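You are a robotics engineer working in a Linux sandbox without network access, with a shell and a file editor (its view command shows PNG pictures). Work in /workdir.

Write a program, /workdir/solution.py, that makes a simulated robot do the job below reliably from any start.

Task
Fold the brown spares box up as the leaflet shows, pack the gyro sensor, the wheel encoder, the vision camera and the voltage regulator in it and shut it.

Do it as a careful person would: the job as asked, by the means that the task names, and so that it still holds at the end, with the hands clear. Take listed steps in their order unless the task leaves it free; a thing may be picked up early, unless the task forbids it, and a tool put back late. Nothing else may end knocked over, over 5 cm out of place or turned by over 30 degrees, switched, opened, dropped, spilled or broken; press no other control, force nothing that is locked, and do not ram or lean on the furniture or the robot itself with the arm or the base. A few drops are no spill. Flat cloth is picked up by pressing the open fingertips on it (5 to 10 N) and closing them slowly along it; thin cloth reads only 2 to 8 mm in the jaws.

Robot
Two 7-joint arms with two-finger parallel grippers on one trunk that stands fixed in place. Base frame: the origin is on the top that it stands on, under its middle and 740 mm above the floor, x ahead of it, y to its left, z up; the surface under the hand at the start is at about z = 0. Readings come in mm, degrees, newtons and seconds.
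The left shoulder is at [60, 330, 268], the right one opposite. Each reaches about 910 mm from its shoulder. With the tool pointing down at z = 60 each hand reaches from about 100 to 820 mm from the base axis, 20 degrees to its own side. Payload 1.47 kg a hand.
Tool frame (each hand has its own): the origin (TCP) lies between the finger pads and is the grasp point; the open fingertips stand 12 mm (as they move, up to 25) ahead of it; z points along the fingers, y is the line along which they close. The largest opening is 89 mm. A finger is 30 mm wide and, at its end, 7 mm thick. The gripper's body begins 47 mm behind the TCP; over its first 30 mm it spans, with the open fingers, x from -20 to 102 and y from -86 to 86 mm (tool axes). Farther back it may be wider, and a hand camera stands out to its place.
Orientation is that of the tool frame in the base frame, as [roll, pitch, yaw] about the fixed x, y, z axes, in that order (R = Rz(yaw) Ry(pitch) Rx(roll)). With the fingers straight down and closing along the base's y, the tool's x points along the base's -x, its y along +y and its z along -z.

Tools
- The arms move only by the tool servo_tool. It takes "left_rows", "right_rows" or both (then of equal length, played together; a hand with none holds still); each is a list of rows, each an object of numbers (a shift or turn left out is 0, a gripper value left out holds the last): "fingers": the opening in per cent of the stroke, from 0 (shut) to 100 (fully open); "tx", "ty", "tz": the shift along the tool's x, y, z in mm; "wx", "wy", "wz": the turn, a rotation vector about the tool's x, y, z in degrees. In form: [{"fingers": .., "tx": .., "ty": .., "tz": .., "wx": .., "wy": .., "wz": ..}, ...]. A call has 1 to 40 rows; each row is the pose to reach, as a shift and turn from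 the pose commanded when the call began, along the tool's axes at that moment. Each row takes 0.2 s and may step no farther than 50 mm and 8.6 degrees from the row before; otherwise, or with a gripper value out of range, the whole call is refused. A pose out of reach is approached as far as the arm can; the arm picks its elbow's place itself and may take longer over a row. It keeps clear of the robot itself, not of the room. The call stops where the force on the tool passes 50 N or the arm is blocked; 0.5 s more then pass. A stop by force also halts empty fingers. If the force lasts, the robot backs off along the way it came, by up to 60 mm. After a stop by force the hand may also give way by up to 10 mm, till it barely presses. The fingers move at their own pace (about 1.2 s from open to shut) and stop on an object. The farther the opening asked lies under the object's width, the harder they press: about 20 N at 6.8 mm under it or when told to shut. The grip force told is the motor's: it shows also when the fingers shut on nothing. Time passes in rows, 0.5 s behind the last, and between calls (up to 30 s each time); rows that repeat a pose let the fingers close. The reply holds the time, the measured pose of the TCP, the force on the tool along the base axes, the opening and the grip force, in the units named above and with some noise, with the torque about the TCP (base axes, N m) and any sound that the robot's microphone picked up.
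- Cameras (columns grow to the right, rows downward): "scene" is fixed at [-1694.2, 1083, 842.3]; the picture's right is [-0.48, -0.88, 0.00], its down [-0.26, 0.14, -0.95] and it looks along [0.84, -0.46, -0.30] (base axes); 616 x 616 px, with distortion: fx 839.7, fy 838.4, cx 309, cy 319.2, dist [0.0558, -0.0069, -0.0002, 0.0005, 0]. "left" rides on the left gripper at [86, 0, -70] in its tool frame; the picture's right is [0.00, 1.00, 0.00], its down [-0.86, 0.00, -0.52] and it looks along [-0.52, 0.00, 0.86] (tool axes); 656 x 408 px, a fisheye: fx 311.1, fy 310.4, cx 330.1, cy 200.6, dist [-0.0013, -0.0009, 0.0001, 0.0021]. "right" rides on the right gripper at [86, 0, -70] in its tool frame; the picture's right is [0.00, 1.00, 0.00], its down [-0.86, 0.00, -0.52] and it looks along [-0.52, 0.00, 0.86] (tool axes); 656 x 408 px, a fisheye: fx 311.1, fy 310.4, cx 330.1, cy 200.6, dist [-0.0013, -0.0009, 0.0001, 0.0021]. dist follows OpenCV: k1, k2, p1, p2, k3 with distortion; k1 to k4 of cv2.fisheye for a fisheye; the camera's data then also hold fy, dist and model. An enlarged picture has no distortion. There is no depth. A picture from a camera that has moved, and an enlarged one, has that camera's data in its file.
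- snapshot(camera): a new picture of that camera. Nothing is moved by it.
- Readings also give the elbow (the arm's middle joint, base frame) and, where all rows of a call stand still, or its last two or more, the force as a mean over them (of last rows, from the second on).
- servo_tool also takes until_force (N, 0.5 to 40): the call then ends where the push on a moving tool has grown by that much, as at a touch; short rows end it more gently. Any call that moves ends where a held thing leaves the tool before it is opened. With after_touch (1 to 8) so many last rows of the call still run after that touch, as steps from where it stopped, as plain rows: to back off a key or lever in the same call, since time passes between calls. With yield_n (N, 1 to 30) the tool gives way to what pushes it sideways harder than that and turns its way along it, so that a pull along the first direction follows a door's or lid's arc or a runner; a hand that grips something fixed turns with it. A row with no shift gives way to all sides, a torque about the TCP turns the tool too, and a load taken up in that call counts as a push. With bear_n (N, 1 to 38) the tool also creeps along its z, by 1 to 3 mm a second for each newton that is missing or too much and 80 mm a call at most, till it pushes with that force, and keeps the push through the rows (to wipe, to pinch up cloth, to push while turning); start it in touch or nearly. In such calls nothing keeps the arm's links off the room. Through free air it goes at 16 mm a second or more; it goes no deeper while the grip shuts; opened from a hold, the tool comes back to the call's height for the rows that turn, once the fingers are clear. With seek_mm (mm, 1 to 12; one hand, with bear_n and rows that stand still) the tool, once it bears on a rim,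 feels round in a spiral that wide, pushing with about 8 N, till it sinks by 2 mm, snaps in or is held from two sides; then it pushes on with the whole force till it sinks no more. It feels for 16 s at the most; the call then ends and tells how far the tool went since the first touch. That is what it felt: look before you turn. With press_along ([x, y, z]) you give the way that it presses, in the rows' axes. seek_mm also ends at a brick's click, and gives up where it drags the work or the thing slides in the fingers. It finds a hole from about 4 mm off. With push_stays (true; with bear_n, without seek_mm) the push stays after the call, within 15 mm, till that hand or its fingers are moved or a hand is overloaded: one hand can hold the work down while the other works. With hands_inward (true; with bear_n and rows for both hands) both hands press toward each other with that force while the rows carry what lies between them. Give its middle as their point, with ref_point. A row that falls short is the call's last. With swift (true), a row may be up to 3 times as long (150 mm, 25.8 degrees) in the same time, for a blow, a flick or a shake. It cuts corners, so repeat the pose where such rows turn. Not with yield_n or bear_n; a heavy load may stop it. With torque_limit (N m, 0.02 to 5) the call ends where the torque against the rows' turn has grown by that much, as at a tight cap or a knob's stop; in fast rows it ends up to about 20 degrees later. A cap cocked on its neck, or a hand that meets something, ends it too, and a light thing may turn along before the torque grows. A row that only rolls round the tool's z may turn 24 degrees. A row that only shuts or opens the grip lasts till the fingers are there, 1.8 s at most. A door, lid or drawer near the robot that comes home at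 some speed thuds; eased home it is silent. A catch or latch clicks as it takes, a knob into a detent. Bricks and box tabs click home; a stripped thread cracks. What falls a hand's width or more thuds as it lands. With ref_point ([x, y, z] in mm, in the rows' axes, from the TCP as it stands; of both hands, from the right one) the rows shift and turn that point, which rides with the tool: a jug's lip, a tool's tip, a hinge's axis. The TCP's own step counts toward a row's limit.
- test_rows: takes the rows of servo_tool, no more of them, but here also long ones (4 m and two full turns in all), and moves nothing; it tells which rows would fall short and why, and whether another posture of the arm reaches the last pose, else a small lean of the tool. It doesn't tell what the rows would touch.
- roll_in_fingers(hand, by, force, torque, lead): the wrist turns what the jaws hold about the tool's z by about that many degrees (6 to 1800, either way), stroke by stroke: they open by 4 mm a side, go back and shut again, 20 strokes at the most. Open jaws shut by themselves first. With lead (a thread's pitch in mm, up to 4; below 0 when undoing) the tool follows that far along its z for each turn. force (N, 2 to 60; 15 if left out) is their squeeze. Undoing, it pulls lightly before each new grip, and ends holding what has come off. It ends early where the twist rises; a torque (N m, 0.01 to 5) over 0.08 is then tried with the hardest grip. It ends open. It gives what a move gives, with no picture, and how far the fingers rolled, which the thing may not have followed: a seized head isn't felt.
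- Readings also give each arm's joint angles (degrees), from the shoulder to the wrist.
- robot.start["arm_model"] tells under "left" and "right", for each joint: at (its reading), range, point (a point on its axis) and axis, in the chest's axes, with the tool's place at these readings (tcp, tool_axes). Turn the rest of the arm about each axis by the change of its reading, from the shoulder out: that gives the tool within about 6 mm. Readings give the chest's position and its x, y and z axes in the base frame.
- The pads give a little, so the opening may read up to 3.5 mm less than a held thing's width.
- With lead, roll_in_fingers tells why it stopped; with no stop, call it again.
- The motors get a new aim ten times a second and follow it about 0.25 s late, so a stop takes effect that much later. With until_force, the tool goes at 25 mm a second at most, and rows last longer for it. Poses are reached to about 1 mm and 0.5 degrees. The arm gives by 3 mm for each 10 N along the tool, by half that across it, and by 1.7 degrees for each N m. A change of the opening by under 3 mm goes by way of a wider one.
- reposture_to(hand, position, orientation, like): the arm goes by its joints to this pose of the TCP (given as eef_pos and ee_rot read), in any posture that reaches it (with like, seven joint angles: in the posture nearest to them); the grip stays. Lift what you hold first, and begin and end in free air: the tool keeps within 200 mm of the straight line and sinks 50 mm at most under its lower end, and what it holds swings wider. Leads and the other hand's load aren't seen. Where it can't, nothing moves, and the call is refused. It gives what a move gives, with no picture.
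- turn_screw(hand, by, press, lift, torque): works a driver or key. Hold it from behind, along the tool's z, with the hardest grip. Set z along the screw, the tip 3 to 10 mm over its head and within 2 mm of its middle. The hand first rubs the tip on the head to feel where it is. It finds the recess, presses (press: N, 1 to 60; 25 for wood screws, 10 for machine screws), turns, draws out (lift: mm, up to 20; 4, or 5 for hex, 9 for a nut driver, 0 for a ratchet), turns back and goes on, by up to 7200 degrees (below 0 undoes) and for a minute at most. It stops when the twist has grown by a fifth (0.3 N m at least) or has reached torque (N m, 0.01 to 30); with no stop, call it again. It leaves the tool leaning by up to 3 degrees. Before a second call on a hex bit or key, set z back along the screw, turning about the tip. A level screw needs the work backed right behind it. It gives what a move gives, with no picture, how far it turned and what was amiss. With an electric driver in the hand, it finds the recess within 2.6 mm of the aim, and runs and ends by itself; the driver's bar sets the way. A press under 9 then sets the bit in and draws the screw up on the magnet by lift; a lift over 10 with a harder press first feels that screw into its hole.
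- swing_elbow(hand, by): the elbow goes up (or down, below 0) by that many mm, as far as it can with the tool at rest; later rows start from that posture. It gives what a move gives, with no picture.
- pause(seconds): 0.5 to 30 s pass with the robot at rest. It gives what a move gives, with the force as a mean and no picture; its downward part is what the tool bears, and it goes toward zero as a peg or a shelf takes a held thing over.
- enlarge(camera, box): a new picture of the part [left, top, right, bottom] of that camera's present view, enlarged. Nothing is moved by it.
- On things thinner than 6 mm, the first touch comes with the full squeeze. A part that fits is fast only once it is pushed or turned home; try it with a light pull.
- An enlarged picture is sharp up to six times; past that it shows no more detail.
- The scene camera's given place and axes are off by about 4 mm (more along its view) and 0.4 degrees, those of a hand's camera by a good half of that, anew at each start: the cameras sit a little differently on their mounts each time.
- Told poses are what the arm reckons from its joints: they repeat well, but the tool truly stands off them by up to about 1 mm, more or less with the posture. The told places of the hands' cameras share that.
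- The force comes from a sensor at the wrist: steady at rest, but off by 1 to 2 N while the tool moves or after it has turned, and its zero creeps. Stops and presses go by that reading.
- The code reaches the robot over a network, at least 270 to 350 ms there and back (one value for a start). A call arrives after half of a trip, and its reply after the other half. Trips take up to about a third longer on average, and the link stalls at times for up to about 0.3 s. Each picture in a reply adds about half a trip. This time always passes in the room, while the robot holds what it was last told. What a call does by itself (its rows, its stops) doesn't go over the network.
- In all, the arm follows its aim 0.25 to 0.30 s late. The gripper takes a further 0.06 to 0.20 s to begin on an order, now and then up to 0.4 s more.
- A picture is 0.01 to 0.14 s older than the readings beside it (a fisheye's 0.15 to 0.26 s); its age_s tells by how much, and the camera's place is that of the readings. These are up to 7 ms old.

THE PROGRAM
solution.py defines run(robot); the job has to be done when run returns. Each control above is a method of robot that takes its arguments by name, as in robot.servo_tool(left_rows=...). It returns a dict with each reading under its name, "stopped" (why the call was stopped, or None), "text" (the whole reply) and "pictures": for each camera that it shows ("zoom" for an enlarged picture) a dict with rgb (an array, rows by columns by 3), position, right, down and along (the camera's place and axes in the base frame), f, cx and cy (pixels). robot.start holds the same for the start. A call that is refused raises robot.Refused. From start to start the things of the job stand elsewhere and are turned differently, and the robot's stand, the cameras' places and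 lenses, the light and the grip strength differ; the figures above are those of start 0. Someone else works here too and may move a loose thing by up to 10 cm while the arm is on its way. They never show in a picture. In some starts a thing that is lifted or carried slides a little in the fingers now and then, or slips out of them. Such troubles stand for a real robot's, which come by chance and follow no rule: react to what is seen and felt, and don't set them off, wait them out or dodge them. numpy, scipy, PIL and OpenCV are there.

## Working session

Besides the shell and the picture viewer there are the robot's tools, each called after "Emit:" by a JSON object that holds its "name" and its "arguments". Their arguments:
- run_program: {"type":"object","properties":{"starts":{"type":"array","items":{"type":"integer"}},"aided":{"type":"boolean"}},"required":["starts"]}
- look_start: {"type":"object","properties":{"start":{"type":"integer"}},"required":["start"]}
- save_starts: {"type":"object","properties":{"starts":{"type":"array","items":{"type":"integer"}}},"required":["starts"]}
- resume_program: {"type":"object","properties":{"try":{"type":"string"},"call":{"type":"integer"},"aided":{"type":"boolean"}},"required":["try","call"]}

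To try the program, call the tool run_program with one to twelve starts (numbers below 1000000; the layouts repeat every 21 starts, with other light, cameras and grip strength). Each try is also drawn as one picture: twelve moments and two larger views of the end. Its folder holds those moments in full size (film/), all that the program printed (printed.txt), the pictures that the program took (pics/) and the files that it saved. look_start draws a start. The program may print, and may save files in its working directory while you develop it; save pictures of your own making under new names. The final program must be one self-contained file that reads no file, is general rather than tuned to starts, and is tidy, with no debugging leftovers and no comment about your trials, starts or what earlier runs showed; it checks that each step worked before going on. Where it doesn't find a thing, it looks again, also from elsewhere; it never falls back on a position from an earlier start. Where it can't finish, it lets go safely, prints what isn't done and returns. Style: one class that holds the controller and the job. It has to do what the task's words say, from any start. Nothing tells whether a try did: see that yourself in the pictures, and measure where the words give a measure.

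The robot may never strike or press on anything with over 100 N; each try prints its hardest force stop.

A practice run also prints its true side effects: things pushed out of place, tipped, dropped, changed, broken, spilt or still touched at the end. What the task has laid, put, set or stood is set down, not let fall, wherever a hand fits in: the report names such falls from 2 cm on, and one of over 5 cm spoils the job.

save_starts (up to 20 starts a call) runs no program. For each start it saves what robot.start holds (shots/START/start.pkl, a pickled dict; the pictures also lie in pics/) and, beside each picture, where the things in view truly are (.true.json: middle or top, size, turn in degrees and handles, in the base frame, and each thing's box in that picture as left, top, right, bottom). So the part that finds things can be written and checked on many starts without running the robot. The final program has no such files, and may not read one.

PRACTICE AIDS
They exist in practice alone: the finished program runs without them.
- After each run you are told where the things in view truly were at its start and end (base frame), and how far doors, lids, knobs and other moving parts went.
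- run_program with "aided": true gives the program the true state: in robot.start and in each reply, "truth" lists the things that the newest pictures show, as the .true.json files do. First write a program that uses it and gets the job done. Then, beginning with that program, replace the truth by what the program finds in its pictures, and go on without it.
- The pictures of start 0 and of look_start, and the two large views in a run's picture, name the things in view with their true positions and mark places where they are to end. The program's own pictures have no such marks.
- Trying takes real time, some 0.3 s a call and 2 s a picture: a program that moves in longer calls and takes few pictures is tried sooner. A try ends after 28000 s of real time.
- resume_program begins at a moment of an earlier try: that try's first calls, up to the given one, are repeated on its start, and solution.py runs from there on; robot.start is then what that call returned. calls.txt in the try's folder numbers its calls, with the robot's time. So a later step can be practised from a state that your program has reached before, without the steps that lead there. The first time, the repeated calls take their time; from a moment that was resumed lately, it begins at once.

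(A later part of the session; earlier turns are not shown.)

```bash
cd /workdir; sed -n 380,760p dev/prog.py; cat dev/aid.py dev/build.sh
```

```text
        def astride(v, z, opening=30):
            return self.at((hinge[0], end * v, z), camera, opening)

        def turned(angle):
            along = np.array([-side * sin(angle), end * cos(angle)])
            normal = np.array([side * cos(angle), end * sin(angle)])
            weights = np.exp(-finger @ normal / 1.5)
            corner = weights @ finger / weights.sum()
            lever = radius - np.interp(angle, [0, 70], [26, 0])
            point = hinge + lever * along + self.HALF_CARD * normal - corner
            return self.at((*point, 7), camera, np.interp(angle, [80, 110], [28, 22]), out * 1.5, out)

        self.pinch_side(hand, side, end * 45)
        self.slide_box(hand, self.EAR_PLACES[side, end])
        self.travel(holder, self.at((*spot, 85), aside, 0, lean))
        self.press(holder, spot, aside, 16, lean)
        self.move(hand, [astride(45, 27), astride(45, 27), astride(65, 7), astride(100, 7)]
                  + [turned(a) for a in np.linspace(12, 162, 16)] + self.WAIT, mm=12)
        self.move(hand, [turned(a) for a in np.linspace(162, 70, 6)], mm=20)
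        self.rise(hand, 75)
        if end > 0:
            nudge = ((12, 70), (12, 36), (-5, 36), (-5, 36), (12, 36))
            self.move(hand, [self.at((hinge[0] + side * r, 55, z), camera, 36, pad=out) for r, z in nudge], mm=12)
            self.rise(hand, 75)
        self.park(holder, hand)

    def front_pad(self, r, z, opening, lean, side=-1):
        """The front hand's outer (-1) or inner (+1) pad, r in front of the front wall's crease."""
        return self.at((0, -self.WALL_V - r, z), 0, opening, (0, -lean), (0, side))

    def front_arc(self, start, end):
        """The outer pad's way that swings the front strip up."""
        angles = np.arange(start, end + 1, 6)
        return [self.front_pad(r * cos(a), r * sin(a), 30, 20)
                for a, r in zip(angles, np.maximum(72, self.STRIP - 9 - 0.6 * angles))]

    def hold_for_front(self, spot):
        self.travel(self.front, self.front_pad(self.STRIP + 25, 110, 40, 6))
        self.travel(self.back, self.at((*spot, 75), 30, 0, (5, 6)))
        self.locate(self.back)
        self.press(self.back, spot, 30, 26, (5, 6), brace=(0, -5))
        self.locate(self.front)

    def ease_front_strip(self):
        """Bend the front strip off the table, so that it passes over what lies in front of the box."""
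        self.hold_for_front((45, 0))
        self.lift_edge(self.front, np.array([0, -self.WALL_V]), (0, -1), self.STRIP, 0, 48, 58)
        under = [self.front_pad(self.STRIP + r, z, 30, 20) for r, z in ((7, 44), (7, 2), (7, 2), (-3, 2), (-9, 2))]
        self.move(self.front, under + self.front_arc(0, 78) + self.front_arc(30, 72)[::-1]
                  + [self.front_pad(110, 40, 30, 20), self.front_pad(130, 90, 30, 0)], mm=12)
        self.park(self.front, self.back)

    def fold_front(self):
        """Raise the front wall and roll the inner wall over the ears."""
        hand = self.front

        def inner(*places):
            return [self.front_pad(r, z, opening, lean, 1) for r, z, opening, lean in places]

        self.carry_by_far_side(self.FRONT_PLACE)
        self.hold_for_front((45, 45))
        self.move(hand, [self.front_pad(135, 70, 30, 10), self.front_pad(125, 15, 30, 20)], mm=20)
        self.move(hand, self.front_arc(12, 102), mm=10)
        self.move(hand, [self.front_pad(30, 75, 50, 20), self.front_pad(70, 70, 50, 15),
                         self.front_pad(75, 110, 50, 10)]
                  + inner((90, 110, 0, 10), (90, 110, 0, 10), (90, 64, 0, 10)), mm=20)
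        self.move(hand, inner(*[(r, z, 0, 10) for r, z in (
            (58, 64), (43, 69), (19, 75), (-9, 74), (-22, 68), (-31, 59))]), mm=10)
        self.move(hand, inner(*[(-31, 59, opening, 9) for opening in range(5, 51, 5)]))
        self.move(hand, inner((-38, 47, 50, 10), (-37, 40, 44, 10), (-36, 35, 38, 10), (-33, 29, 34.5, 10)), mm=4)
        self.move(hand, inner((-29, 23, 30.5, 8), (-25.5, 20, 27, 6), (-22, 17.5, 23.5, 4), (-22, 8, 23.5, 0))
                  + self.WAIT, mm=6)
        self.lock_front()
        self.park(hand, self.back)

    def lock_front(self):
        """Squeeze the inner wall home, rocking so that its tabs ride over the base, and click them in."""
        hand = self.front
        for _ in range(12):
            width = self.width(hand)
            if width < 10.5:
                break
            opening = width - 14 if width > 18 else 0
            self.move(hand, [self.at((0, width / 2 - 86, z), 0, opening, (0, -lean))
                             for z, lean in ((10, -1), (13, 5), (13, 5), (11, 0))] + self.WAIT, mm=2, deg=1.5)
        self.require(7.5 < self.width(hand) < 10.5, 'the inner wall did not come home')
        self.let_go(hand, 70)
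        self.move(hand, [self.at((0, -75, 70), 0)] + self.WAIT)
        self.move(hand, [self.at((0, -75, 43), 0)] + self.WAIT, mm=3)
        self.require('click' in self.reply['text'], 'the tabs did not click home')

    # ------------------------------------------------------------------ the lid

    def hold_front_wall(self):
        self.pinch(self.front, (0, -78), 0, 9.7, 20)

    def raise_lid(self):
        """Tip the tray to get a finger under the lid, swing the lid up and draw the back wall up by it."""
        hand, u = self.back, 50

        def pad(v, z, lean=0, opening=40):
            return self.at((u, v, z), 0, opening, (0, lean), (0, 1))

        def tray(tilt):
            return self.at((0, -83 + 5 * cos(tilt) - 20 * sin(tilt), 5 * sin(tilt) + 20 * cos(tilt)), 0, 0, (0, -tilt))

        def grip(wall, crease, opening=0, along=120):
            return self.at((u, *self.on_lid(wall, crease, along)), 0, opening, (0, 90 - wall - crease))

        self.hold_front_wall()
        self.slide_box(self.front, self.LID_PLACE)
        self.travel(hand, pad(335, 80, 35))
        self.move(self.front, [tray(7)])
        self.move(hand, [pad(335, 2, 35), pad(305, 2, 35)] + self.WAIT, mm=10)
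        self.move(self.front, [tray(0)])
        arc = [pad(*self.on_lid(0, a, 174 - a / 20, 1.5), np.interp(a, [20, 75], [35, 0])) for a in range(5, 86, 5)]
        self.move(hand, arc + [pad(120, 178), pad(126, 178, 0, 12)] + self.WAIT + [pad(126, 160, 0, 12)], mm=20)
        self.move(hand, [grip(20, 70, 12, 140), grip(5, 85, 12, 130), grip(2, 88, 12)] + self.WAIT
                  + [grip(2, 88)] + self.WAIT, mm=8)
        self.require(1.5 < self.width(hand) < 6, 'the lid is not between the fingers')
        self.move(hand, [grip(4, 100)] + self.WAIT + [grip(4 + 96 * k, 100 - 98 * k) for k in np.linspace(0, 1, 14)]
                  + self.WAIT, mm=8)
        self.move(hand, [grip(100 - 64 * k, 2 + 52 * k) for k in np.linspace(0, 1, 8)] + [grip(36, 54, 14)]
                  + self.WAIT + [grip(38, 52, 14, 124), grip(38, 52, 14, 170), grip(38, 52, 40, 212)], mm=12)

    def fold_wing(self, side):
        """Grip a wing of the upright lid from above and roll it round its crease, far past square."""
        hand = self.back
        v, z = self.on_lid(39, 51, 119)

        def grip(angle, opening=0, above=0):
            point = (side * (self.WING_U + 41 * cos(angle)), v - 41 * sin(angle), z + above)
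            return self.at(point, -90 + side * (90 - angle), opening)

        self.slide_box(self.front, (self.LID_PLACE[0] - 10 - 13 * side, self.LID_PLACE[1]))
        self.travel(hand, grip(0, 70, 92))
        self.locate(hand)
        self.move(hand, [grip(0, 70, 90), grip(0, 70, 5), grip(0, 14, 5)] + self.WAIT + [grip(0, 14), grip(0)]
                  + self.WAIT)
        self.require(1.5 < self.width(hand) < 6, 'the wing is not between the fingers')
        for start, end in ((0, 70), (70, 70), (70, 70), (70, 95)):
            self.move(hand, [grip(a) for a in np.arange(163, start, -7.9)[::-1]] + self.WAIT * 2
                      + [grip(a) for a in np.linspace(163, end, 13)])
        self.require(self.width(hand) > 1.5, 'the wing slipped out of the fingers')
        self.move(hand, [grip(95, 35)] + self.WAIT + [grip(90, 35), grip(90, 35, 92)])

    def fold_lid_flap(self):
        """Grip the flap and carry the lid back while the hand tips forward, which bends the flap's crease."""
        hand = self.back

        def grip(slope, tilt, opening=0, along=16):
            v, z = self.on_lid(40, slope - 40, self.LID)
            return self.at((40, v - along * sin(tilt), z + along * cos(tilt)), 0, opening, (0, -tilt))

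        self.travel(hand, grip(85, -20, 80, 65))
        self.move(hand, [grip(85, -20, 80), grip(88, -20)] + self.WAIT * 2)
        self.require(1.5 < self.width(hand) < 6, 'the flap is not between the fingers')
        self.move(hand, [grip(88 - 73 * k, 75 * k - 20) for k in np.linspace(0, 1, 14)] + self.WAIT)
        for _ in range(2):
            self.move(hand, [grip(15 + 20 * k, 55 - 50 * k) for k in np.r_[0:1:8j, 1:0:8j]] + self.WAIT)
            self.reply = self.robot.swing_elbow(hand=hand, by=20)
        self.require(self.width(hand) > 1.5, 'the flap slipped out of the fingers')
        self.move(hand, [grip(15 + 20 * k, 55 - 30 * k) for k in np.linspace(0, 1, 8)] + [grip(35, 25, 50)]
                  + self.WAIT + [grip(35, 25, 50, 70)])
        self.park(hand)

    def shut_lid(self):
        """Bring the lid over from behind so that the wings run inside, tuck the flap in and press it home."""
        hand, u = self.back, 62

        def behind(v, z, opening=0, pad=None):
            return self.at((u, v, z), 0, opening, (2, 35), pad)

        def fork(wall, crease, along):
            clear = 1.5 + 5 * max(0, sin(145 - wall - crease))
            return behind(*self.on_lid(wall, crease, along, clear), 44, (0, -1))

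        def before(v, z):
            return self.at((u, v - 4.5, z - 4), 0, 0, (5, -42))

        self.hold_front_wall()
        self.slide_box(self.front, self.SHUT_PLACE)
        self.travel(hand, behind(285, 170))
        self.move(hand, [behind(285, 75), behind(260, 75)])
        self.move(hand, [behind(127 + 135 * cos(a), 12 + 135 * sin(a)) for a in np.linspace(28, 88, 11)], mm=15)
        push = [behind(112, 8), behind(100, 20), behind(92, 32), behind(87, 36)]
        self.move(hand, [behind(138, 100), behind(138, 8)] + push + self.WAIT + push[::-1], mm=8)
        self.let_go(self.front, 80)
        self.move(self.front, [before(-95, 90), before(-95, 44), before(-83, 44)])
        self.move(hand, [behind(135, 12), behind(140, 38), fork(50, 30, 12)] + self.WAIT + [fork(50, 38, 12)], mm=6)
        self.move(hand, [fork(60, 38, 12), fork(75, 40, 13), fork(88, 42, 15), fork(91, 48, 18), fork(91, 55, 22)]
                  + self.WAIT, mm=3)
        self.require(np.linalg.norm(self.force(hand)) < 6, 'a wing does not go in')
        self.move(hand, [fork(90, 62, 29), fork(90, 70, 36)] + self.WAIT, mm=4)
        self.require(np.linalg.norm(self.force(hand)) < 6, 'a wing does not go in')
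        self.move(self.front, [before(-92, 44), before(-92, 84), before(-78, 83), before(-59, 80)] + self.WAIT, mm=8)
        self.move_both({hand: [fork(90, 75, 35), fork(90, 81, 34.5)] + self.WAIT,
                        self.front: [before(-61, 70), before(-64, 62)]}, mm=3)
        self.move(self.front, [before(-90, 66)])
        self.move(hand, [fork(90, 91, 34)] + self.WAIT, mm=2)
        self.move(hand, [self.shifted(hand, [0, 10, 40])])
        self.move(self.front, [before(-90, 140)])
        self.park(self.front)
        self.travel(hand, self.at((0, -50, 110), 0))
        self.move(hand, [self.at((0, -50, 49.5), 0)], until_force=10)
        self.rise(hand, 150)

    # ------------------------------------------------------------------ the parts

    def swung(self, hand, waypoint):
        """The way from a pose close beside an arm's column, round the column, to the robot's front."""
        column = np.array([*self.SHOULDERS[hand], 0])
        position, rotation, opening = waypoint
        angle = -45 * np.sign(column[1]) - self.wrist_angles(hand, waypoint)[0]
        if np.linalg.norm((position - column)[:2]) > 290 and position[0] > 130:
            return [waypoint]
        turns = Rotation.from_euler('z', np.linspace([0], [angle], 2 + int(abs(angle) / 22)), degrees=True)
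        return [(column + turn @ (position - column), turn @ rotation, opening) for turn in turns.as_matrix()]

    def reachable(self, hand, waypoints):
        rows = self.rows(hand, self.route(hand, waypoints))
        return 'short by' not in self.robot.test_rows(**{hand + '_rows': rows})['text']

    def room_at(self, points, name):
        """How far these points of the table are from the box's walls and from the other parts."""
        inside = np.abs(self.to_box(points)[:, :2]) - [self.SIDE_U, self.EAR_V]
        room = np.abs(inside.max(axis=1)).min() - 5
        for other, (x, y, _, yaw) in self.parts.items():
            if other != name:
                local = (points[:, :2] - [x, y]) @ [[cos(yaw), -sin(yaw)], [sin(yaw), cos(yaw)]]
                room = min(room, (np.abs(local) - np.array(self.PARTS[other][:2]) / 2).max(axis=1).min())
        return room

    def holding(self, place, lean, opening, above=0):
        """The waypoint with the fingers round a part that rests at `place` (x, y, z, the camera's heading)."""
        camera = np.array([cos(place[3]), sin(place[3]), 0])
        rotation = self.tool_axes([0, 0, -cos(lean)] - camera * sin(lean), camera)
        return place[:3] + [0, 0, 2 + 15 * sin(abs(lean)) + above] - 24.5 * rotation[:, 2], rotation, opening

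    def choose_grip(self, hand, name, slot):
        """The turn against the part, the lean and the part's size across the jaws of the best grip in reach."""
        grips = []
        for turn in (0, 90, 180, 270):
            place, span = self.parts[name] + [0, 0, 0, turn], self.PARTS[name][turn % 180 == 0]
            fingers = [(x, side * (span / 2 + 16), 0) for x in (-15, 0, 15) for side in (1, -1)]
            room = self.room_at(place[:3] + fingers @ self.holding(place, 0, 0)[1].T, name)
            for lean in range(-20, 21, 5):
                hover = self.holding(place, lean, span + 18, 57 - place[2])
                radius = np.linalg.norm((hover[0] - 247 * hover[1][:, 2])[:2] - self.SHOULDERS[hand])
                if radius > 203 and abs(self.wrist_angles(hand, hover)[1]) < 160:
                    cost = abs(lean) + span + max(0, 225 - radius) + 4 * max(0, 4 - room)
                    grips.append((cost, turn, lean, span, hover))
        for _, turn, lean, span, hover in sorted(grips, key=lambda grip: grip[0]):
            way = self.swung(hand, hover)
            down = self.holding(self.parts[name] + [0, 0, 0, turn], lean, span + 18)
            if self.reachable(hand, way[::-1] + [down] + way + [self.holding(slot, lean, span, z) for z in (54, 0)]):
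                return turn, lean, span
        raise RuntimeError(f'the {name} is out of reach')

    def carry_part(self, hand, name, spot):
        """Take a part and set it down in the box at `spot` (u, v). Returns whether it got there in the fingers."""

        def slot():
            camera = self.box_axes() @ [0, sin(self.away(hand)), 0]
            return np.array([*self.to_base([*spot, 3]), self.heading(camera)])

        def round_part(above, opening):
            return self.holding(self.parts[name] + [0, 0, 0, turn], lean, opening, above)

        turn, lean, span = self.choose_grip(hand, name, slot())
        way = self.swung(hand, round_part(57 - self.parts[name][2], span + 18))
        self.travel(hand, *way[::-1])
        expected = self.parts[name]
        if name not in self.see_parts(hand) or np.linalg.norm((self.parts[name] - expected)[:2]) > 12:
            self.travel(hand, *way)
            return False
        self.move(hand, [round_part(above, span + 18) for above in (35, 22)], mm=15)
        if self.move(hand, [round_part(0, span + 18)], mm=4, until_force=6):
            self.travel(hand, *way)
            return False
        self.move(hand, [round_part(0, span - 9)] + self.WAIT)
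        way = self.swung(hand, round_part(57 - self.parts[name][2], None))
        self.move(hand, self.route(hand, way + [self.holding(slot(), lean, None, 54)]), mm=25)
        self.locate(hand)
        self.move(hand, [self.holding(slot(), lean, None, above) for above in (54, 54, 22)], mm=15)
        if not self.move(hand, [self.holding(slot(), lean, None, 5)], mm=3, until_force=4):
            self.move(hand, [self.holding(slot(), lean, None, -2)], mm=1, until_force=3)
        held = abs(self.width(hand) - span) < 6
        self.move(hand, [(None, None, span + 10)] + self.WAIT)
        self.rise(hand, 110)
        return held

    def pack(self, name, spot):
        for _ in range(6):
            if name not in self.parts:
                self.search_parts(name)
            hand = min(self.SHOULDERS, key=lambda h: np.linalg.norm(self.parts[name][:2] - self.SHOULDERS[h]))
            if self.carry_part(hand, name, spot) and name in self.see_parts(hand):
                return
            del self.parts[name]
        raise RuntimeError(f'the {name} did not get into the box')

    def search_parts(self, name):
        """Look round the arms' columns till the part shows."""
        for hand in (self.front, self.back):
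            for heading in (-60, 0, 60):
                outward = np.array([cos(heading), sin(heading), 0])
                view = ([*self.SHOULDERS[hand], 270] + 250 * outward, self.tool_axes([0, 0, -1], outward), 89)
                way = self.swung(hand, view)
                self.travel(hand, *way[::-1])
                seen = self.see_parts(hand)
                self.travel(hand, *way)
                if name in seen:
                    return
            self.park(hand)
        raise RuntimeError(f'the {name} is nowhere to be seen')

    def make_room_to_pack(self):
        self.slide_box(self.front, self.PACK_PLACE)
        self.let_go(self.front, 110)

    # ------------------------------------------------------------------ the job

    def survey(self):
        for hand in ('right', 'left'):
            self.reposture(hand, self.parking(hand))
        self.locate('right')

    def steps(self):
        return [
            ('find the blank', self.survey),
            ('draw the blank into reach', self.drag_blank),
            ('fold the far side up', lambda: self.fold_side(1)),
            ('move the box', lambda: self.carry_by_far_side(self.NEAR_SIDE_PLACE)),
            ('fold the near side up', lambda: self.fold_side(-1)),
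            ('fold the near front ear in', lambda: self.fold_ear(-1, -1)),
            ('fold the far front ear in', lambda: self.fold_ear(1, -1)),
            ('ease the front strip', self.ease_front_strip),
            ('fold the far back ear in', lambda: self.fold_ear(1, 1)),
            ('fold the near back ear in', lambda: self.fold_ear(-1, 1)),
            ('fold and lock the front wall', self.fold_front),
            ('raise the back wall', self.raise_lid),
            ('fold the far wing', lambda: self.fold_wing(1)),
            ('fold the near wing', lambda: self.fold_wing(-1)),
            ('fold the flap', self.fold_lid_flap),
            ('move the box', self.make_room_to_pack),
            *[(f'pack the {name}', lambda job=(name, spot): self.pack(*job))
              for name, spot in zip(self.PARTS, self.SLOTS)],
            ('shut the lid', self.shut_lid)]

    def work(self):
        for name, step in self.steps():
            step()


def run(robot):
    BoxPacker(robot).work()


# ======================= development harness =======================
import inspect, pickle, traceback
from PIL import Image
np.set_printoptions(precision=1, suppress=True, linewidth=200)
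class Spy:
    def __init__(s, r): s.r = r; s.start = r.start; s.Refused = r.Refused; s.n = CALL0; s.job = None
    def __getattr__(s, name):
        def f(**kw):
            rep = getattr(s.r, name)(**kw); s.n += 1; j = s.job
            ln = '/'.join('%s:%d' % (f.function, f.lineno) for f in inspect.stack(0)[1:] if f.function not in ('move', 'move_both', 'travel', '<lambda>', 'work', 'run', 'g', 'attempt') and f.filename == __file__)
            x = [l for l in rep['text'].split('\n') if not l.startswith(('left_', 'right_', 'chest', 'time', 'stopped', 'left joints', 'right joints'))]
            o = '%d t%.0f %s %s' % (s.n, rep.get('time', 0), name if name != 'servo_tool' else '', ln)
            if name != 'test_rows':
              for h in ('left', 'right'):
                if h + '_rows' in kw or kw.get('hand') == h:
                    R = Rotation.from_euler('xyz', rep[h + '_ee_rot'], degrees=True).as_matrix()
                    o += ' %s %s F%s w%.1f g%.0f q%s' % (h[0], j.to_box(rep[h + '_eef_pos'] + 25 * R[:, 2]), np.array(rep[h + '_wrist_force']) @ j.box_axes(), rep[h + '_gripper_width'], rep[h + '_grip_force'], ','.join('%d' % v for v in rep[h + '_joint angles']))
            if name == 'snapshot':
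                p = dict(rep['pictures'][kw['camera']]); h = kw['camera']
                p.update(truth=rep.get('truth'), box=np.array(j.box), lid_side=j.lid_side, step=j.stepname, where=ln, hand=h, bends=dict(getattr(j, 'bends', {})), reply={k: v for k, v in rep.items() if k.startswith(('left_', 'right_'))})
                pickle.dump(p, open('v%03d.pkl' % s.n, 'wb')); Image.fromarray(p['rgb']).save('v%03d.png' % s.n); o += ' ' + h + j.brief(rep); x = []
            open('log.txt', 'a').write(o + (' STOP ' + rep['stopped'][:90] if rep.get('stopped') else '') + (' ' + str(x)[:250] if x else '') + '\n')
            return rep
        return f
class Aided(BoxPacker):
    stepname = ''; seen = {}; pseen = {}; shown = {}; boxtext = ''
    def brief(s, r):
        o = ''
        for t in r.get('truth') or []:
            n = t['name']
            if n == 'brown spares box': s.boxtext = ' box %s y%d t%d' % (np.array(t['centre']), t['yaw'], t['tilt']); o = s.boxtext + o
            elif n in s.PARTS:
                c = np.array([*t['centre'], t['yaw'], t['tilt']])
                if np.abs(c - s.pseen.setdefault(n, c)).max() > 2.5: o += ' %s%s' % (n.split()[0], c); s.pseen[n] = c
            elif 'now' in t:
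                k = ''.join(w[0] for w in n[17:].split()).upper()
                if abs(t['now'] - s.seen.get(k, 0)) > 1.2: o += ' %s=%.0f' % (k, t['now']); s.seen[k] = t['now']
        return o
    def true_box(s, r):
        for t in r.get('truth') or []:
            if t['name'] == 'brown spares box':
                s.lid_side = 1 if abs(t['yaw']) < 90 else -1
                if s.lid_side > 0: s.front, s.back = 'right', 'left'
                return np.array([*t['centre'][:2], (t['yaw'] + 90) % 180 - 90])
    if TRUTH:
        def locate(s, hand, **kw):
            b = s.true_box(s.robot.snapshot(camera=hand))
            if b is None: b = s.true_box(s.robot.snapshot(camera='scene'))
            d = np.linalg.norm((b - s.box)[:2]); s.box = b; return d
        def see_parts(s, hand):
            seen = {t['name']: np.array([*t['centre'][:2], t['foot_top_z'][0], t['yaw']]) for t in s.robot.snapshot(camera=hand)['truth'] if t['name'] in s.PARTS}
            s.parts.update(seen); return seen
        def survey(s):
            for hand in ('right', 'left'): s.reposture(hand, s.parking(hand))
            for hand in ('right', 'left'): s.locate(hand)
    def steps(s):
        def wrap(i, name, f):
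            def g():
                s.stepname = name
                try: f()
                except Exception as e:
                    print('  !! %s: %s %s' % (name, e, [fr.lineno for fr in traceback.extract_tb(e.__traceback__)]))
                    if not RETRY or not isinstance(e, (RuntimeError, s.robot.Refused)):
                        for c in ('scene', 'left', 'right'): s.robot.snapshot(camera=c)
                        print(s.robot.n, s.boxtext, s.seen); raise SystemExit
                    raise
                s.robot.snapshot(camera='scene')
                print('%d %s: call %d t%.0f%s %s' % (i, name[-18:], s.robot.n, s.reply['time'], s.boxtext, ' '.join('%s=%.0f' % kv for kv in s.seen.items() if abs(s.shown.get(kv[0], 0) - kv[1]) > 1.5))); s.shown.update(s.seen)
                if i == LAST: raise SystemExit
            return g
        return [(st[0], wrap(i, *st[:2]), *st[2:]) for i, st in enumerate(super().steps()) if i >= FIRST]
def run(robot):
    spy = Spy(robot); j = spy.job = Aided(spy)
    if FIRST:
        for c in ('scene', 'left', 'right'):
            b = j.true_box(spy.snapshot(camera=c))
            if b is not None: j.box = b; break
        exec(PRE)
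    try: j.work()
    except SystemExit: pass
#!/bin/bash
# usage: build.sh [FIRST=0] [LAST=99] [CALL0=0] [TRUTH=1] [RETRY=0] [PRE="'code'"]
( cat /workdir/dev/prog.py; echo "FIRST=0; LAST=99; CALL0=0; TRUTH=1; RETRY=0; PRE=''"; for a in "$@"; do echo "$a"; done; cat /workdir/dev/aid.py ) > /workdir/solution.py
```

```bash
cd /workdir; for s in 1 8 24; do echo == $s; cut -c1-260 runs/063_start$s/log.txt | tail -22; done; echo == 9; head -40 runs/063_start9/log.txt | cut -c1-220
```

```text
== 1
3 t0 snapshot locate:786/survey:794 right box [  94. -148.    2.] y-176 t0
4 t0 snapshot locate:786/survey:794 left box [  94. -148.    2.] y-176 t0
5 t0 snapshot  scene box [  94. -148.    2.] y-176 t0
6 t13  drag_blank:302 l [ 37.4 -21.8 109.5] F[ 0.1 -0.5 -0.3] w49.9 g0 q-23,-23,101,126,28,53,64
7 t0 snapshot locate:786/drag_blank:303 left box [  94. -148.    2.] y-176 t0
8 t16  press:254/drag_blank:305 l [ 36.2 -21.7   5.6] F[-0.1 -0.4 -0.1] w49.9 g0 q-40,-34,121,128,45,42,53
9 t17  press:256/drag_blank:305 l [ 35.9 -20.9  -0.2] F[-1.4 -3.1  9.6] w50.9 g2 q-41,-34,122,127,46,41,53
10 t19  press:257/drag_blank:305 l [ 35.9 -21.6  -0.4] F[-1.6 -0.3 12. ] w51.2 g4 q-40,-34,122,128,46,41,52
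11 t22  drag_blank:308 l [140.3  11.5  -2.1] F[-4.4 -1.5 10.9] w51.5 g3 q-60,-40,127,116,46,45,27
12 t23  rise:197/drag_blank:309 l [144.    9.5  18.9] F[ 0.6 -1.5  0. ] w49.9 g0 q-58,-38,124,116,43,47,28 STOP stopped in row 3 (left hand): the held thing left the tool; the commanded pose is now the 
13 t25  rise:197/drag_blank:309 l [140.3   7.6 138.4] F[ 0.1  0.1 -0.2] w49.9 g0 q-48,-27,110,112,29,60,36
14 t0 snapshot locate:786/drag_blank:310 left box [ 171. -157.    2.] y173 t0
15 t28  drag_blank:302 l [ 30.3 -25.5 109.9] F[ 0.3 -0.3 -0.5] w49.9 g0 q-41,-27,108,119,31,55,43
16 t0 snapshot locate:786/drag_blank:303 left box [ 171. -157.    2.] y173 t0
17 t30  press:254/drag_blank:305 l [ 29.3 -25.6   6.2] F[-0.2 -0.3 -0.3] w49.9 g0 q-52,-37,123,121,46,45,34
18 t32  press:256/drag_blank:305 l [ 29.7 -24.8  -0.3] F[-2.2 -3.1  9.4] w50.9 g2 q-53,-38,124,121,47,44,33
19 t33  press:257/drag_blank:305 l [ 29.8 -25.5  -0.6] F[-0.4  1.  10.9] w51.2 g4 q-53,-38,124,122,47,44,33
20 t35  drag_blank:308 l [ 13.6 -21.7   0.6] F[-0.3  0.5  0.7] w49.9 g0 q-49,-39,122,122,49,44,43 STOP stopped in row 4 (left hand): the held thing left the tool; the commanded pose is now the 
21 t36  drag_blank:308 l [-13.5 -18.8   0.4] F[ 0.4 -0.5  1.2] w49.9 g0 q-45,-39,121,123,49,45,58 STOP stopped in row 4 (left hand): the arm was blocked (hand on something outside); the command ['stops so far: 1']
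22 t0 snapshot  scene box [ 136. -166.    2.] y179 t0
23 t0 snapshot  left box [ 136. -166.    2.] y179 t0
24 t0 snapshot  right box [ 136. -166.    2.] y179 t0
== 8
1 t3 reposture_to reposture:231/survey:793 r [305.1 330.  275. ] F[0.  3.5 1.8] w88.7 g0 q0,-47,0,143,0,83,0
2 t6 reposture_to reposture:231/survey:793 l [ 304.6 -330.1  275. ] F[-0.5  0.4 -0.2] w88.7 g0 q0,-47,0,143,0,84,0
3 t0 snapshot locate:786/survey:794 right box [ 173. -165.    2.] y2 t0
4 t0 snapshot locate:786/survey:794 left box [ 173. -165.    2.] y2 t0
5 t0 snapshot  scene box [ 173. -165.    2.] y2 t0
6 t12  drag_blank:302 l [ 50.6  23.5 109.4] F[-0.  -0.7 -0.2] w50.0 g0 q16,21,58,117,-22,53,89
7 t0 snapshot locate:786/drag_blank:303 left box [ 173. -165.    2.] y2 t0
8 t15  press:254/drag_blank:305 l [50.3 23.2  6.1] F[-0.5 -0.5  0.1] w50.0 g0 q25,33,46,120,-37,41,98
9 t16  press:256/drag_blank:305 l [51.  23.   0.5] F[-1.2  2.9 11. ] w51.1 g3 q26,34,45,120,-37,41,98
10 t18  press:257/drag_blank:305 l [50.9 23.2  0.7] F[-0.1  0.2 11.3] w50.8 g3 q26,33,45,120,-37,40,98
11 t21  drag_blank:308 l [ 45.3 135.6   1. ] F[-1.7 -1.1  2.9] w49.1 g0 q6,15,56,146,-29,25,86 STOP stopped in row 10 (left hand): the force on the tool passed its limit at 50 N (the reading ['stops so far: 1, the hardest at 50 N']
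12 t0 snapshot  scene box [ 167. -108.    2.] y3 t0
13 t0 snapshot  left box [ 167. -107.    2.] y3 t0
14 t0 snapshot  right box [ 167. -107.    2.] y3 t0
== 24
3 t0 snapshot locate:786/survey:794 right box [  96. -153.    2.] y-9 t0
4 t0 snapshot locate:786/survey:794 left box [  96. -153.    2.] y-9 t0
5 t0 snapshot  scene box [  96. -153.    2.] y-9 t0
6 t13  drag_blank:302 l [ 89.5  26.9 110.7] F[-0.5  0.7 -0.5] w50.0 g0 q16,20,62,120,-22,52,81
7 t0 snapshot locate:786/drag_blank:303 left box [  96. -153.    2.] y-9 t0
8 t15  press:254/drag_blank:305 l [90.1 27.2  6.4] F[-0.4  1.  -0.6] w50.0 g0 q27,32,47,122,-36,40,91
9 t16  press:256/drag_blank:305 l [90.1 26.9  0.3] F[-2.4  4.1 10.9] w51.1 g3 q28,32,46,122,-37,40,91
10 t18  press:257/drag_blank:305 l [90.1 27.2  0.3] F[ 0.1  1.4 11.1] w51.1 g2 q28,32,46,122,-37,39,91
11 t22  drag_blank:308 l [ 91.8 227.6   0.8] F[-1.1  1.2  2.4] w50.3 g1 q0,-4,62,160,12,20,63 STOP stopped in row 16 (left hand): the held thing left the tool; the commanded pose is now the
12 t25  drag_blank:308 l [ 90.  302.7  -0.4] F[-1.5 -4.6 12.3] w51.4 g4 q9,-15,48,170,33,22,46
13 t26  rise:197/drag_blank:309 l [ 87.1 308.2  13.1] F[-0.2 -0.2  0.1] w50.0 g0 q11,-21,46,170,34,28,45 STOP stopped in row 3 (left hand): the held thing left the tool; the commanded pose is now the 
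14 t28  rise:197/drag_blank:309 l [ 86.2 308.8 139.8] F[-0.3  1.  -0.4] w50.0 g0 q14,-48,33,161,26,64,47
15 t0 snapshot locate:786/drag_blank:310 left box [164. -47.   2.] y8 t0
16 t32  drag_blank:302 l [  45.7 -100.9  110. ] F[ 0.2  0.9 -0.4] w50.0 g0 q14,22,61,117,-24,53,96
17 t0 snapshot locate:786/drag_blank:303 left box [164. -47.   2.] y8 t0
18 t34  press:254/drag_blank:305 l [  46.1 -100.1    6.1] F[-0.1  0.9 -0.1] w50.0 g0 q23,34,48,120,-38,42,105
19 t35  press:256/drag_blank:305 l [  46.6 -100.7    0.1] F[-0.9  4.8 10.1] w51.1 g3 q24,35,47,119,-39,42,105
20 t37  press:257/drag_blank:305 l [  46.7 -100.4    0.1] F[-0.1  2.  13. ] w50.7 g4 q24,35,47,120,-39,41,105
21 t42  drag_blank:308 l [ 59.2 155.3  -0.3] F[ 1.9 -3.9 14.5] w51.4 g4 q-62,34,101,167,-63,37,78 ["left hand out of reach, approached as far as the arm can: row 18 (row 18: the arm would meet the robot's body; short by 3.0 mm and 0.0 degrees)"]
22 t0 snapshot  scene box [144. 102.   2.] y4 t0
23 t0 snapshot  left box [144. 102.   2.] y4 t0
24 t0 snapshot  right box [144. 102.   2.] y4 t0
== 9
1 t4 reposture_to reposture:231/survey:793 r [304.8 330.4 275. ] F[1.7 1.8 1.1] w88.8 g0 q0,-47,0,143,0,84,0
2 t8 reposture_to reposture:231/survey:793 l [ 305.  -330.   275.1] F[2.4 1.8 0.2] w88.8 g0 q0,-47,0,143,0,84,0
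3 t0 snapshot locate:786/survey:794 right box [  41. -158.    2.] y177 t0
4 t0 snapshot locate:786/survey:794 left box [  41. -158.    2.] y177 t0
5 t0 snapshot  scene box [  41. -158.    2.] y177 t0
6 t14  drag_blank:302 l [ 69.5 -25.7 110.9] F[2.1 1.8 0.4] w50.0 g0 q-24,-24,103,123,29,53,59
7 t0 snapshot locate:786/drag_blank:303 left box [  41. -158.    2.] y177 t0
8 t17  press:254/drag_blank:305 l [ 68.7 -26.8   6. ] F[2.5 1.7 0.2] w50.0 g0 q-39,-35,122,125,45,43,49
9 t18  press:256/drag_blank:305 l [ 69.  -26.    0.8] F[ 0.9 -0.7 11.4] w51.3 g2 q-39,-36,123,125,46,42,48
10 t20  press:257/drag_blank:305 l [ 69.  -26.7   0.8] F[ 2.2  1.2 12. ] w50.8 g2 q-39,-35,123,126,46,42,48
11 t22  drag_blank:308 l [101.9 -27.9   1.4] F[1.5 1.8 2.2] w50.0 g0 q-43,-37,122,125,48,43,46 STOP stopped in row 5 (left hand): the held thing left the tool; the commanded pose is now the 
12 t25  drag_blank:308 l [188.  -32.4   0.8] F[-3.1  1.5 12.2] w50.8 g2 q-55,-42,122,119,50,48,44
13 t27  rise:197/drag_blank:309 l [189.7 -34.1 131. ] F[2.1 1.7 0.2] w50.0 g0 q-42,-31,103,116,35,61,53
14 t0 snapshot locate:786/drag_blank:310 left box [ 121. -160.    2.] y176 t0
15 t30  drag_blank:302 l [ 22.1 -27.1 109.4] F[2.  2.  0.3] w50.0 g0 q-28,-28,102,122,33,55,51
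16 t0 snapshot locate:786/drag_blank:303 left box [ 121. -160.    2.] y176 t0
17 t32  press:254/drag_blank:305 l [ 23.4 -27.3   5.2] F[2.6 1.7 0.4] w50.0 g0 q-42,-38,120,124,48,45,42
18 t34  press:256/drag_blank:305 l [ 23.6 -25.6   0.8] F[-0.5 -1.4 11.8] w51.3 g3 q-43,-38,121,124,48,45,41
19 t36  press:257/drag_blank:305 l [ 23.6 -26.7   0.7] F[ 1.6  2.7 11.4] w51.3 g3 q-43,-37,122,125,48,43,41
20 t38  drag_blank:308 l [ 68.7 -29.8  -0.6] F[-3.   2.1 12.1] w51.6 g2 q-48,-41,120,122,51,46,51
21 t39  rise:197/drag_blank:309 l [ 73.2 -33.2  14.1] F[4.1 1.8 1.8] w50.0 g0 q-46,-40,117,122,49,48,51 STOP stopped in row 3 (left hand): the held thing left the tool; the commanded pose is now the 
22 t42  rise:197/drag_blank:309 l [ 69.1 -33.7 137.4] F[1.9 1.5 0.1] w50.0 g0 q-32,-31,98,118,35,62,60
23 t0 snapshot locate:786/drag_blank:310 left box [ 155. -160.    2.] y178 t0
24 t44  drag_blank:302 l [ 27.1 -25.6 110.4] F[2.2 1.9 0.2] w50.0 g0 q-35,-29,104,120,35,57,47
25 t0 snapshot locate:786/drag_blank:303 left box [ 155. -160.    2.] y178 t0
26 t46  press:254/drag_blank:305 l [ 27.8 -25.8   5.9] F[2.  1.9 0.2] w50.0 g0 q-48,-38,121,122,48,46,40
27 t48  press:256/drag_blank:305 l [ 27.5 -24.9   0.9] F[0.6 0.1 8.5] w50.5 g2 q-48,-39,122,122,49,45,39
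28 t50  press:257/drag_blank:305 l [ 27.5 -25.3   0.7] F[ 0.7  2.5 11.4] w51.3 g4 q-48,-39,122,123,49,45,39
29 t52  drag_blank:308 l [  8.2 -25.1   1.3] F[1.5 2.6 2.1] w50.0 g0 q-45,-38,121,124,49,44,47 STOP stopped in row 4 (left hand): the held thing left the tool; the commanded pose is now the 
30 t53  drag_blank:308 l [  0.8 -28.4   1. ] F[2.3 0.3 8.6] w50.5 g2 q-43,-38,120,124,49,44,50
31 t55  rise:197/drag_blank:309 l [  0.3 -28.5 131.2] F[1.7 1.9 0. ] w50.0 g0 q-26,-28,97,121,32,59,60
32 t0 snapshot locate:786/drag_blank:310 left box [ 140. -162.    2.] y-179 t0
33 t57  rise:197/park:243/drag_blank:297 l [ 16.8 -30.2 131. ] F[1.7 1.7 0. ] w50.0 g0 q-26,-28,97,121,32,59,60
34 t59  rise:197/park:245/drag_blank:297 l [ 17.3 -30.7 279.9] F[ 1.7  1.9 -0.1] w50.0 g0 q-15,-24,79,105,23,80,65
35 t62 reposture_to reposture:231/park:246/drag_blank:297 l [ 173.  -489.3  274.3] F[2.1 1.8 0.1] w50.0 g0 q0,-47,0,143,0,84,0
36 t0 snapshot  scene box [ 140. -162.    2.] y-179 t0
37 t67  fold_side:351 r [123.8 -20.2  71.4] F[0.9 1.4 0.7] w40.0 g0 q37,-20,2,160,6,44,-55
38 t71  fold_side:352 l [-50.3 -36.9  67.8] F[1.4 1.7 0.1] w0.0 g23 q40,16,51,128,-32,47,25
39 t0 snapshot locate:786/fold_side:353 left box [ 140. -162.    2.] y-179 t0
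40 t74  press:254/fold_side:354 l [-52.3 -37.6   6.6] F[1.1 1.5 0.5] w0.0 g23 q47,25,43,128,-44,42,35
```

```bash
cd /workdir; cat dev/exp.sh dev/ed.py dev/lg.sh dev/cam.py dev/mont.py; sed -n 300,345p runs/063_start9/log.txt | cut -c1-230
```

```text
#!/bin/bash
# exp.sh CALL0 < body of test(s)
/workdir/dev/build.sh FIRST=1 CALL0=$1; ( echo "def test(s):"; echo "    def T(c='left'): print(s.robot.n, s.brief(s.robot.snapshot(camera=c)))"; sed 's/^/    /'; echo "BoxPacker.steps=lambda s:[('s',None),('t',lambda:test(s))]" ) >> /workdir/solution.py
def edit(*pairs, f='/workdir/dev/prog.py'):
    s=open(f).read()
    for a,b in pairs:
        if isinstance(a,tuple):
            i=s.index(a[0]); j=s.index(a[1],i+1); assert s.count(a[0])==1,a[0]; s=s[:i]+b+s[j:]
        else:
            assert s.count(a)==1,(s.count(a),a); s=s.replace(a,b)
    open(f,'w').write(s)
#!/bin/bash
# lg.sh run from to
awk -v a=$2 -v b=$3 '$1>=a && $1<=b' /workdir/runs/$1/log.txt | sed -E 's/ q-?[0-9]+(,-?[0-9]+){6}//g; s/  +/ /g; s/\[ /[/g; s/t0 snapshot [^ ]*//' | grep -v 'park:' | cut -c1-${4:-170}
import numpy as np, cv2, pickle, json
from PIL import Image
def load(f):
    if f.endswith('.pkl'): return pickle.load(open(f,'rb'))
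    p=json.load(open(f[:-4]+'.json'))
    p={k:(np.array(v) if isinstance(v,list) else v) for k,v in p.items()}; p['rgb']=np.array(Image.open(f).convert('RGB')); return p
def project(p,P):
    d=np.asarray(P,float)-p['position']; x,y,z=d@p['right'],d@p['down'],d@p['along']
    m=p.get('model'); k=p.get('dist')
    if m=='fisheye':
        r=np.hypot(x,y)+1e-9; t=np.arctan2(r,z); t2=t*t; s=t*(1+t2*(k[0]+t2*(k[1]+t2*(k[2]+t2*k[3]))))/r; a,b=x*s,y*s
    else:
        a,b=x/z,y/z
        if m=='radial':
            r2=a*a+b*b; s=1+r2*(k[0]+r2*(k[1]+r2*k[4])); a,b=a*s+2*k[2]*a*b+k[3]*(r2+2*a*a),b*s+k[2]*(r2+2*b*b)+2*k[3]*a*b
    return np.stack([p['cx']+p['f']*a,p['cy']+p.get('fy',p['f'])*b],-1)
def ortho(p,c,yaw,ur,vr,z,s=2):
    u,v=np.meshgrid(np.arange(ur[0],ur[1],1/s),np.arange(vr[1],vr[0],-1/s)); a=np.radians(yaw)
    P=np.stack([c[0]+u*np.cos(a)-v*np.sin(a),c[1]+u*np.sin(a)+v*np.cos(a),0*u+z],-1)
    q=project(p,P).astype(np.float32); return cv2.remap(p['rgb'],q[...,0],q[...,1],cv2.INTER_CUBIC)
def grid(im,ur,vr,s,step=20):
    im=im.copy(); o=im.copy()
    for u in range(int(np.ceil(ur[0]/step))*step,ur[1],step):
        x=int((u-ur[0])*s); cv2.line(o,(x,0),(x,im.shape[0]),(0,0,255),1)
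    for v in range(int(np.ceil(vr[0]/step))*step,vr[1],step):
        y=int((vr[1]-v)*s); cv2.line(o,(0,y),(im.shape[1],y),(0,0,255),1)
    im=cv2.addWeighted(im,.75,o,.25,0)
    for u in range(int(np.ceil(ur[0]/step))*step,ur[1],step): cv2.putText(im,str(u),(int((u-ur[0])*s)+1,12),0,.4,(255,255,0))
    for v in range(int(np.ceil(vr[0]/step))*step,vr[1],step): cv2.putText(im,str(v),(1,int((vr[1]-v)*s)-2),0,.4,(255,255,0))
    return im
import sys,glob
from PIL import Image, ImageDraw
# usage: mont.py cols scale files...
cols=int(sys.argv[1]); sc=float(sys.argv[2]); fs=sys.argv[3:]
ims=[Image.open(f).convert('RGB') for f in fs]; ims=[i.resize((int(i.width*sc),int(i.height*sc)),Image.LANCZOS) for i in ims]
w=max(i.width for i in ims); rows=[ims[i:i+cols] for i in range(0,len(ims),cols)]; hs=[max(i.height for i in r) for r in rows]
W=Image.new('RGB',(w*cols,sum(hs))); d=ImageDraw.Draw(W); k=0
for j,r in enumerate(rows):
    for i,im in enumerate(r):
        W.paste(im,(i*w,sum(hs[:j]))); d.text((i*w+3,sum(hs[:j])+2),'/'.join(fs[k].split('/')[-2:])[:-4],fill=(255,255,0),stroke_width=1,stroke_fill=(0,0,0)); k+=1
W.save('/tmp/a.png')
300 t770  carry_part:660/pack:677 l [ -73.5 -246.9   13. ] F[ 0.  -0.3  0.3] w34.0 g23 q49,-27,24,176,12,39,-26
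301 t774  carry_part:662/pack:677 l [ 39.8 -29.2  61.7] F[ 0.1 -0.1 -0.2] w34.0 g23 q38,13,27,125,-12,51,-15
302 t0 snapshot locate:786/carry_part:663/pack:677 left box [215. -85.   2.] y-180 t0 vision[254. -56.  66. -90.   0.]
303 t777  carry_part:664/pack:677 l [ 39.5 -29.4  29.6] F[-0.3 -0.1  0.1] w34.0 g23 q39,17,25,126,-15,47,-13
304 t779  carry_part:665/pack:677 l [ 39.4 -28.8  12.5] F[ 0.   0.1 -0.5] w34.0 g23 q40,19,25,127,-17,45,-11
305 t782  carry_part:666/pack:677 l [ 39.9 -28.8   7. ] F[-0.2 -0.1  0.4] w34.0 g23 q40,20,24,127,-18,44,-11 STOP stopped in row 7 (left hand): the force on the tool changed by as much as was asked; the c
306 t784  carry_part:668/pack:677 l [ 39.9 -28.8   7. ] F[ 0.  -0.1  0.3] w44.0 g0 q40,20,24,127,-18,44,-11
307 t786  rise:197/carry_part:669/pack:677 l [ 39.2 -28.4 110.1] F[-0.1  0.1 -0.1] w44.0 g0 q37,7,28,123,-8,58,-18
308 t0 snapshot see_parts:790/pack:677 left box [215. -85.   2.] y-180 t0 vision[255. -56.  12. -90.   0.]
309 t0 snapshot  scene box [215. -85.   2.] y-180 t0
310 t0 test_rows reachable:601/choose_grip:635/carry_part:649/pack:677 ['every row is in reach']
311 t791  carry_part:651/pack:677 l [  -1.6 -283.4   60.6] F[0.  0.3 0.1] w50.0 g0 q33,-41,13,175,7,49,-40
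312 t0 snapshot see_parts:790/carry_part:653/pack:677 left box [215. -85.   2.] y-180 t0
313 t794  carry_part:656/pack:677 l [  -2.6 -283.2   33.8] F[0.2 0.3 0.1] w50.0 g0 q33,-34,14,177,7,40,-40
314 t796  carry_part:657/pack:677 l [  -2.5 -282.9   11.8] F[-0.3  0.  -0.1] w50.0 g0 q33,-27,15,178,7,32,-39
315 t798  carry_part:660/pack:677 l [  -2.7 -282.9   11.9] F[-0.4  0.   0.1] w32.1 g23 q33,-27,15,178,7,32,-39
316 t802  carry_part:662/pack:677 l [-38.1 -36.4  59.2] F[-0.3 -0.2 -0.2] w22.7 g0 q40,4,33,137,-5,43,-11 STOP stopped in row 14 (left hand): the held thing left the tool; the commanded pose is now the
317 t803  carry_part:662/pack:677 l [-38.4 -29.3  59.9] F[ 0.1  0.1 -0.2] w22.7 g0 q40,5,33,136,-6,43,-11
318 t0 snapshot locate:786/carry_part:663/pack:677 left box [215. -85.   2.] y-180 t0 voltage[192.  51.   8. -86.   0.]
319 t806  carry_part:664/pack:677 l [-39.2 -29.4  28.1] F[-0.5  0.   0. ] w22.7 g0 q41,10,31,137,-11,38,-7
320 t808  carry_part:665/pack:677 l [-38.7 -28.9  11.1] F[0.  0.2 0.2] w22.7 g0 q42,13,30,137,-14,36,-5
321 t811  carry_part:666/pack:677 l [-39.  -29.2   4.4] F[ 0.  -0.1  0.3] w22.7 g0 q42,14,30,137,-15,35,-4 STOP stopped in row 8 (left hand): the force on the tool changed by as much as was asked; the c
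322 t813  carry_part:668/pack:677 l [-39.  -29.2   4.3] F[ 0.  -0.1 -0.3] w42.1 g0 q42,14,30,137,-15,35,-4
323 t815  rise:197/carry_part:669/pack:677 l [-38.9 -29.4 110. ] F[-0.1  0.1 -0.4] w42.1 g0 q39,-1,34,134,0,52,-16
324 t818  search_parts:689/pack:675 l [ -29.9 -198.1  245. ] F[ 0.6  0.2 -0.3] w88.8 g0 q36,-49,16,147,12,80,-14
325 t0 snapshot see_parts:790/search_parts:690/pack:675 left box [215. -85.   2.] y-180 t0
326 t821  search_parts:691/pack:675 l [  21.9 -238.7  244.7] F[ 0.5  0.4 -0.3] w88.8 g0 q28,-48,11,147,9,79,-10
327 t0 test_rows reachable:601/choose_grip:635/carry_part:649/pack:677 ['every row is in reach']
328 t824  carry_part:651/pack:677 l [ -23.7 -136.    58.3] F[-0.2  0.   0. ] w50.0 g0 q42,-16,24,159,11,36,-29
329 t0 snapshot see_parts:790/carry_part:653/pack:677 left box [215. -85.   2.] y-180 t0
330 t826  carry_part:656/pack:677 l [ -23.2 -136.4   23.7] F[-0.1 -0.1  0. ] w50.0 g0 q40,-9,26,161,8,27,-27
331 t828  carry_part:657/pack:677 l [ -22.3 -136.4    1.5] F[ 0.  -0.1  0. ] w50.0 g0 q38,-3,26,162,4,21,-24
332 t831  carry_part:660/pack:677 l [ -22.3 -136.4    1.7] F[0.1 0.  0.2] w32.1 g23 q38,-3,26,162,4,21,-24
333 t833  carry_part:662/pack:677 l [-39.  -29.4  58.5] F[-0.3  0.1 -0.7] w32.1 g22 q41,1,31,141,-1,36,-15
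334 t0 snapshot locate:786/carry_part:663/pack:677 left box [215. -85.   2.] y-180 t0 voltage[176. -56.  65. -90.   0.]
335 t836  carry_part:664/pack:677 l [-39.3 -29.   26.7] F[ 0.1  0.  -0.4] w32.1 g23 q42,7,30,142,-7,31,-11
336 t838  carry_part:665/pack:677 l [-38.8 -29.5   9.9] F[ 0.1 -0.3 -0.8] w32.1 g23 q42,10,29,142,-11,28,-8
337 t840  carry_part:666/pack:677 l [-38.7 -29.    4.5] F[-0.2 -0.2  0.3] w32.1 g23 q43,11,28,142,-12,27,-7 STOP stopped in row 7 (left hand): the force on the tool changed by as much as was asked; the c
338 t842  carry_part:668/pack:677 l [-38.7 -29.    4.5] F[ 0.1  0.  -0.1] w42.1 g0 q43,11,28,142,-12,27,-7
339 t844  rise:197/carry_part:669/pack:677 l [-39.7 -29.2 109.8] F[-0.1  0.1  0.2] w42.1 g0 q40,-6,32,139,4,46,-20
340 t0 snapshot see_parts:790/pack:677 left box [215. -85.   2.] y-180 t0 voltage[176. -57.  11. -90.   0.]
341 t0 snapshot  scene box [215. -85.   2.] y-180 t0
342 t850  pinch:265/hold_front_wall:474/shut_lid:560 l [  1.3 -78.5  84.9] F[0.4 0.7 0.3] w32.1 g0 q30,-9,34,146,8,41,58
343 t0 snapshot locate:786/pinch:266/hold_front_wall:474/shut_lid:560 left box [215. -85.   2.] y-180 t0
344 t855  pinch:268/hold_front_wall:474/shut_lid:560 l [ -0.4 -77.4  20.3] F[0.5 0.5 0. ] w9.7 g27 q28,3,35,149,-4,27,68
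345 t858  slide_box:283/shut_lid:561 l [ -0.6 -77.5  20.1] F[0.5 0.8 0.4] w9.7 g28 q32,-12,32,164,15,26,51
```

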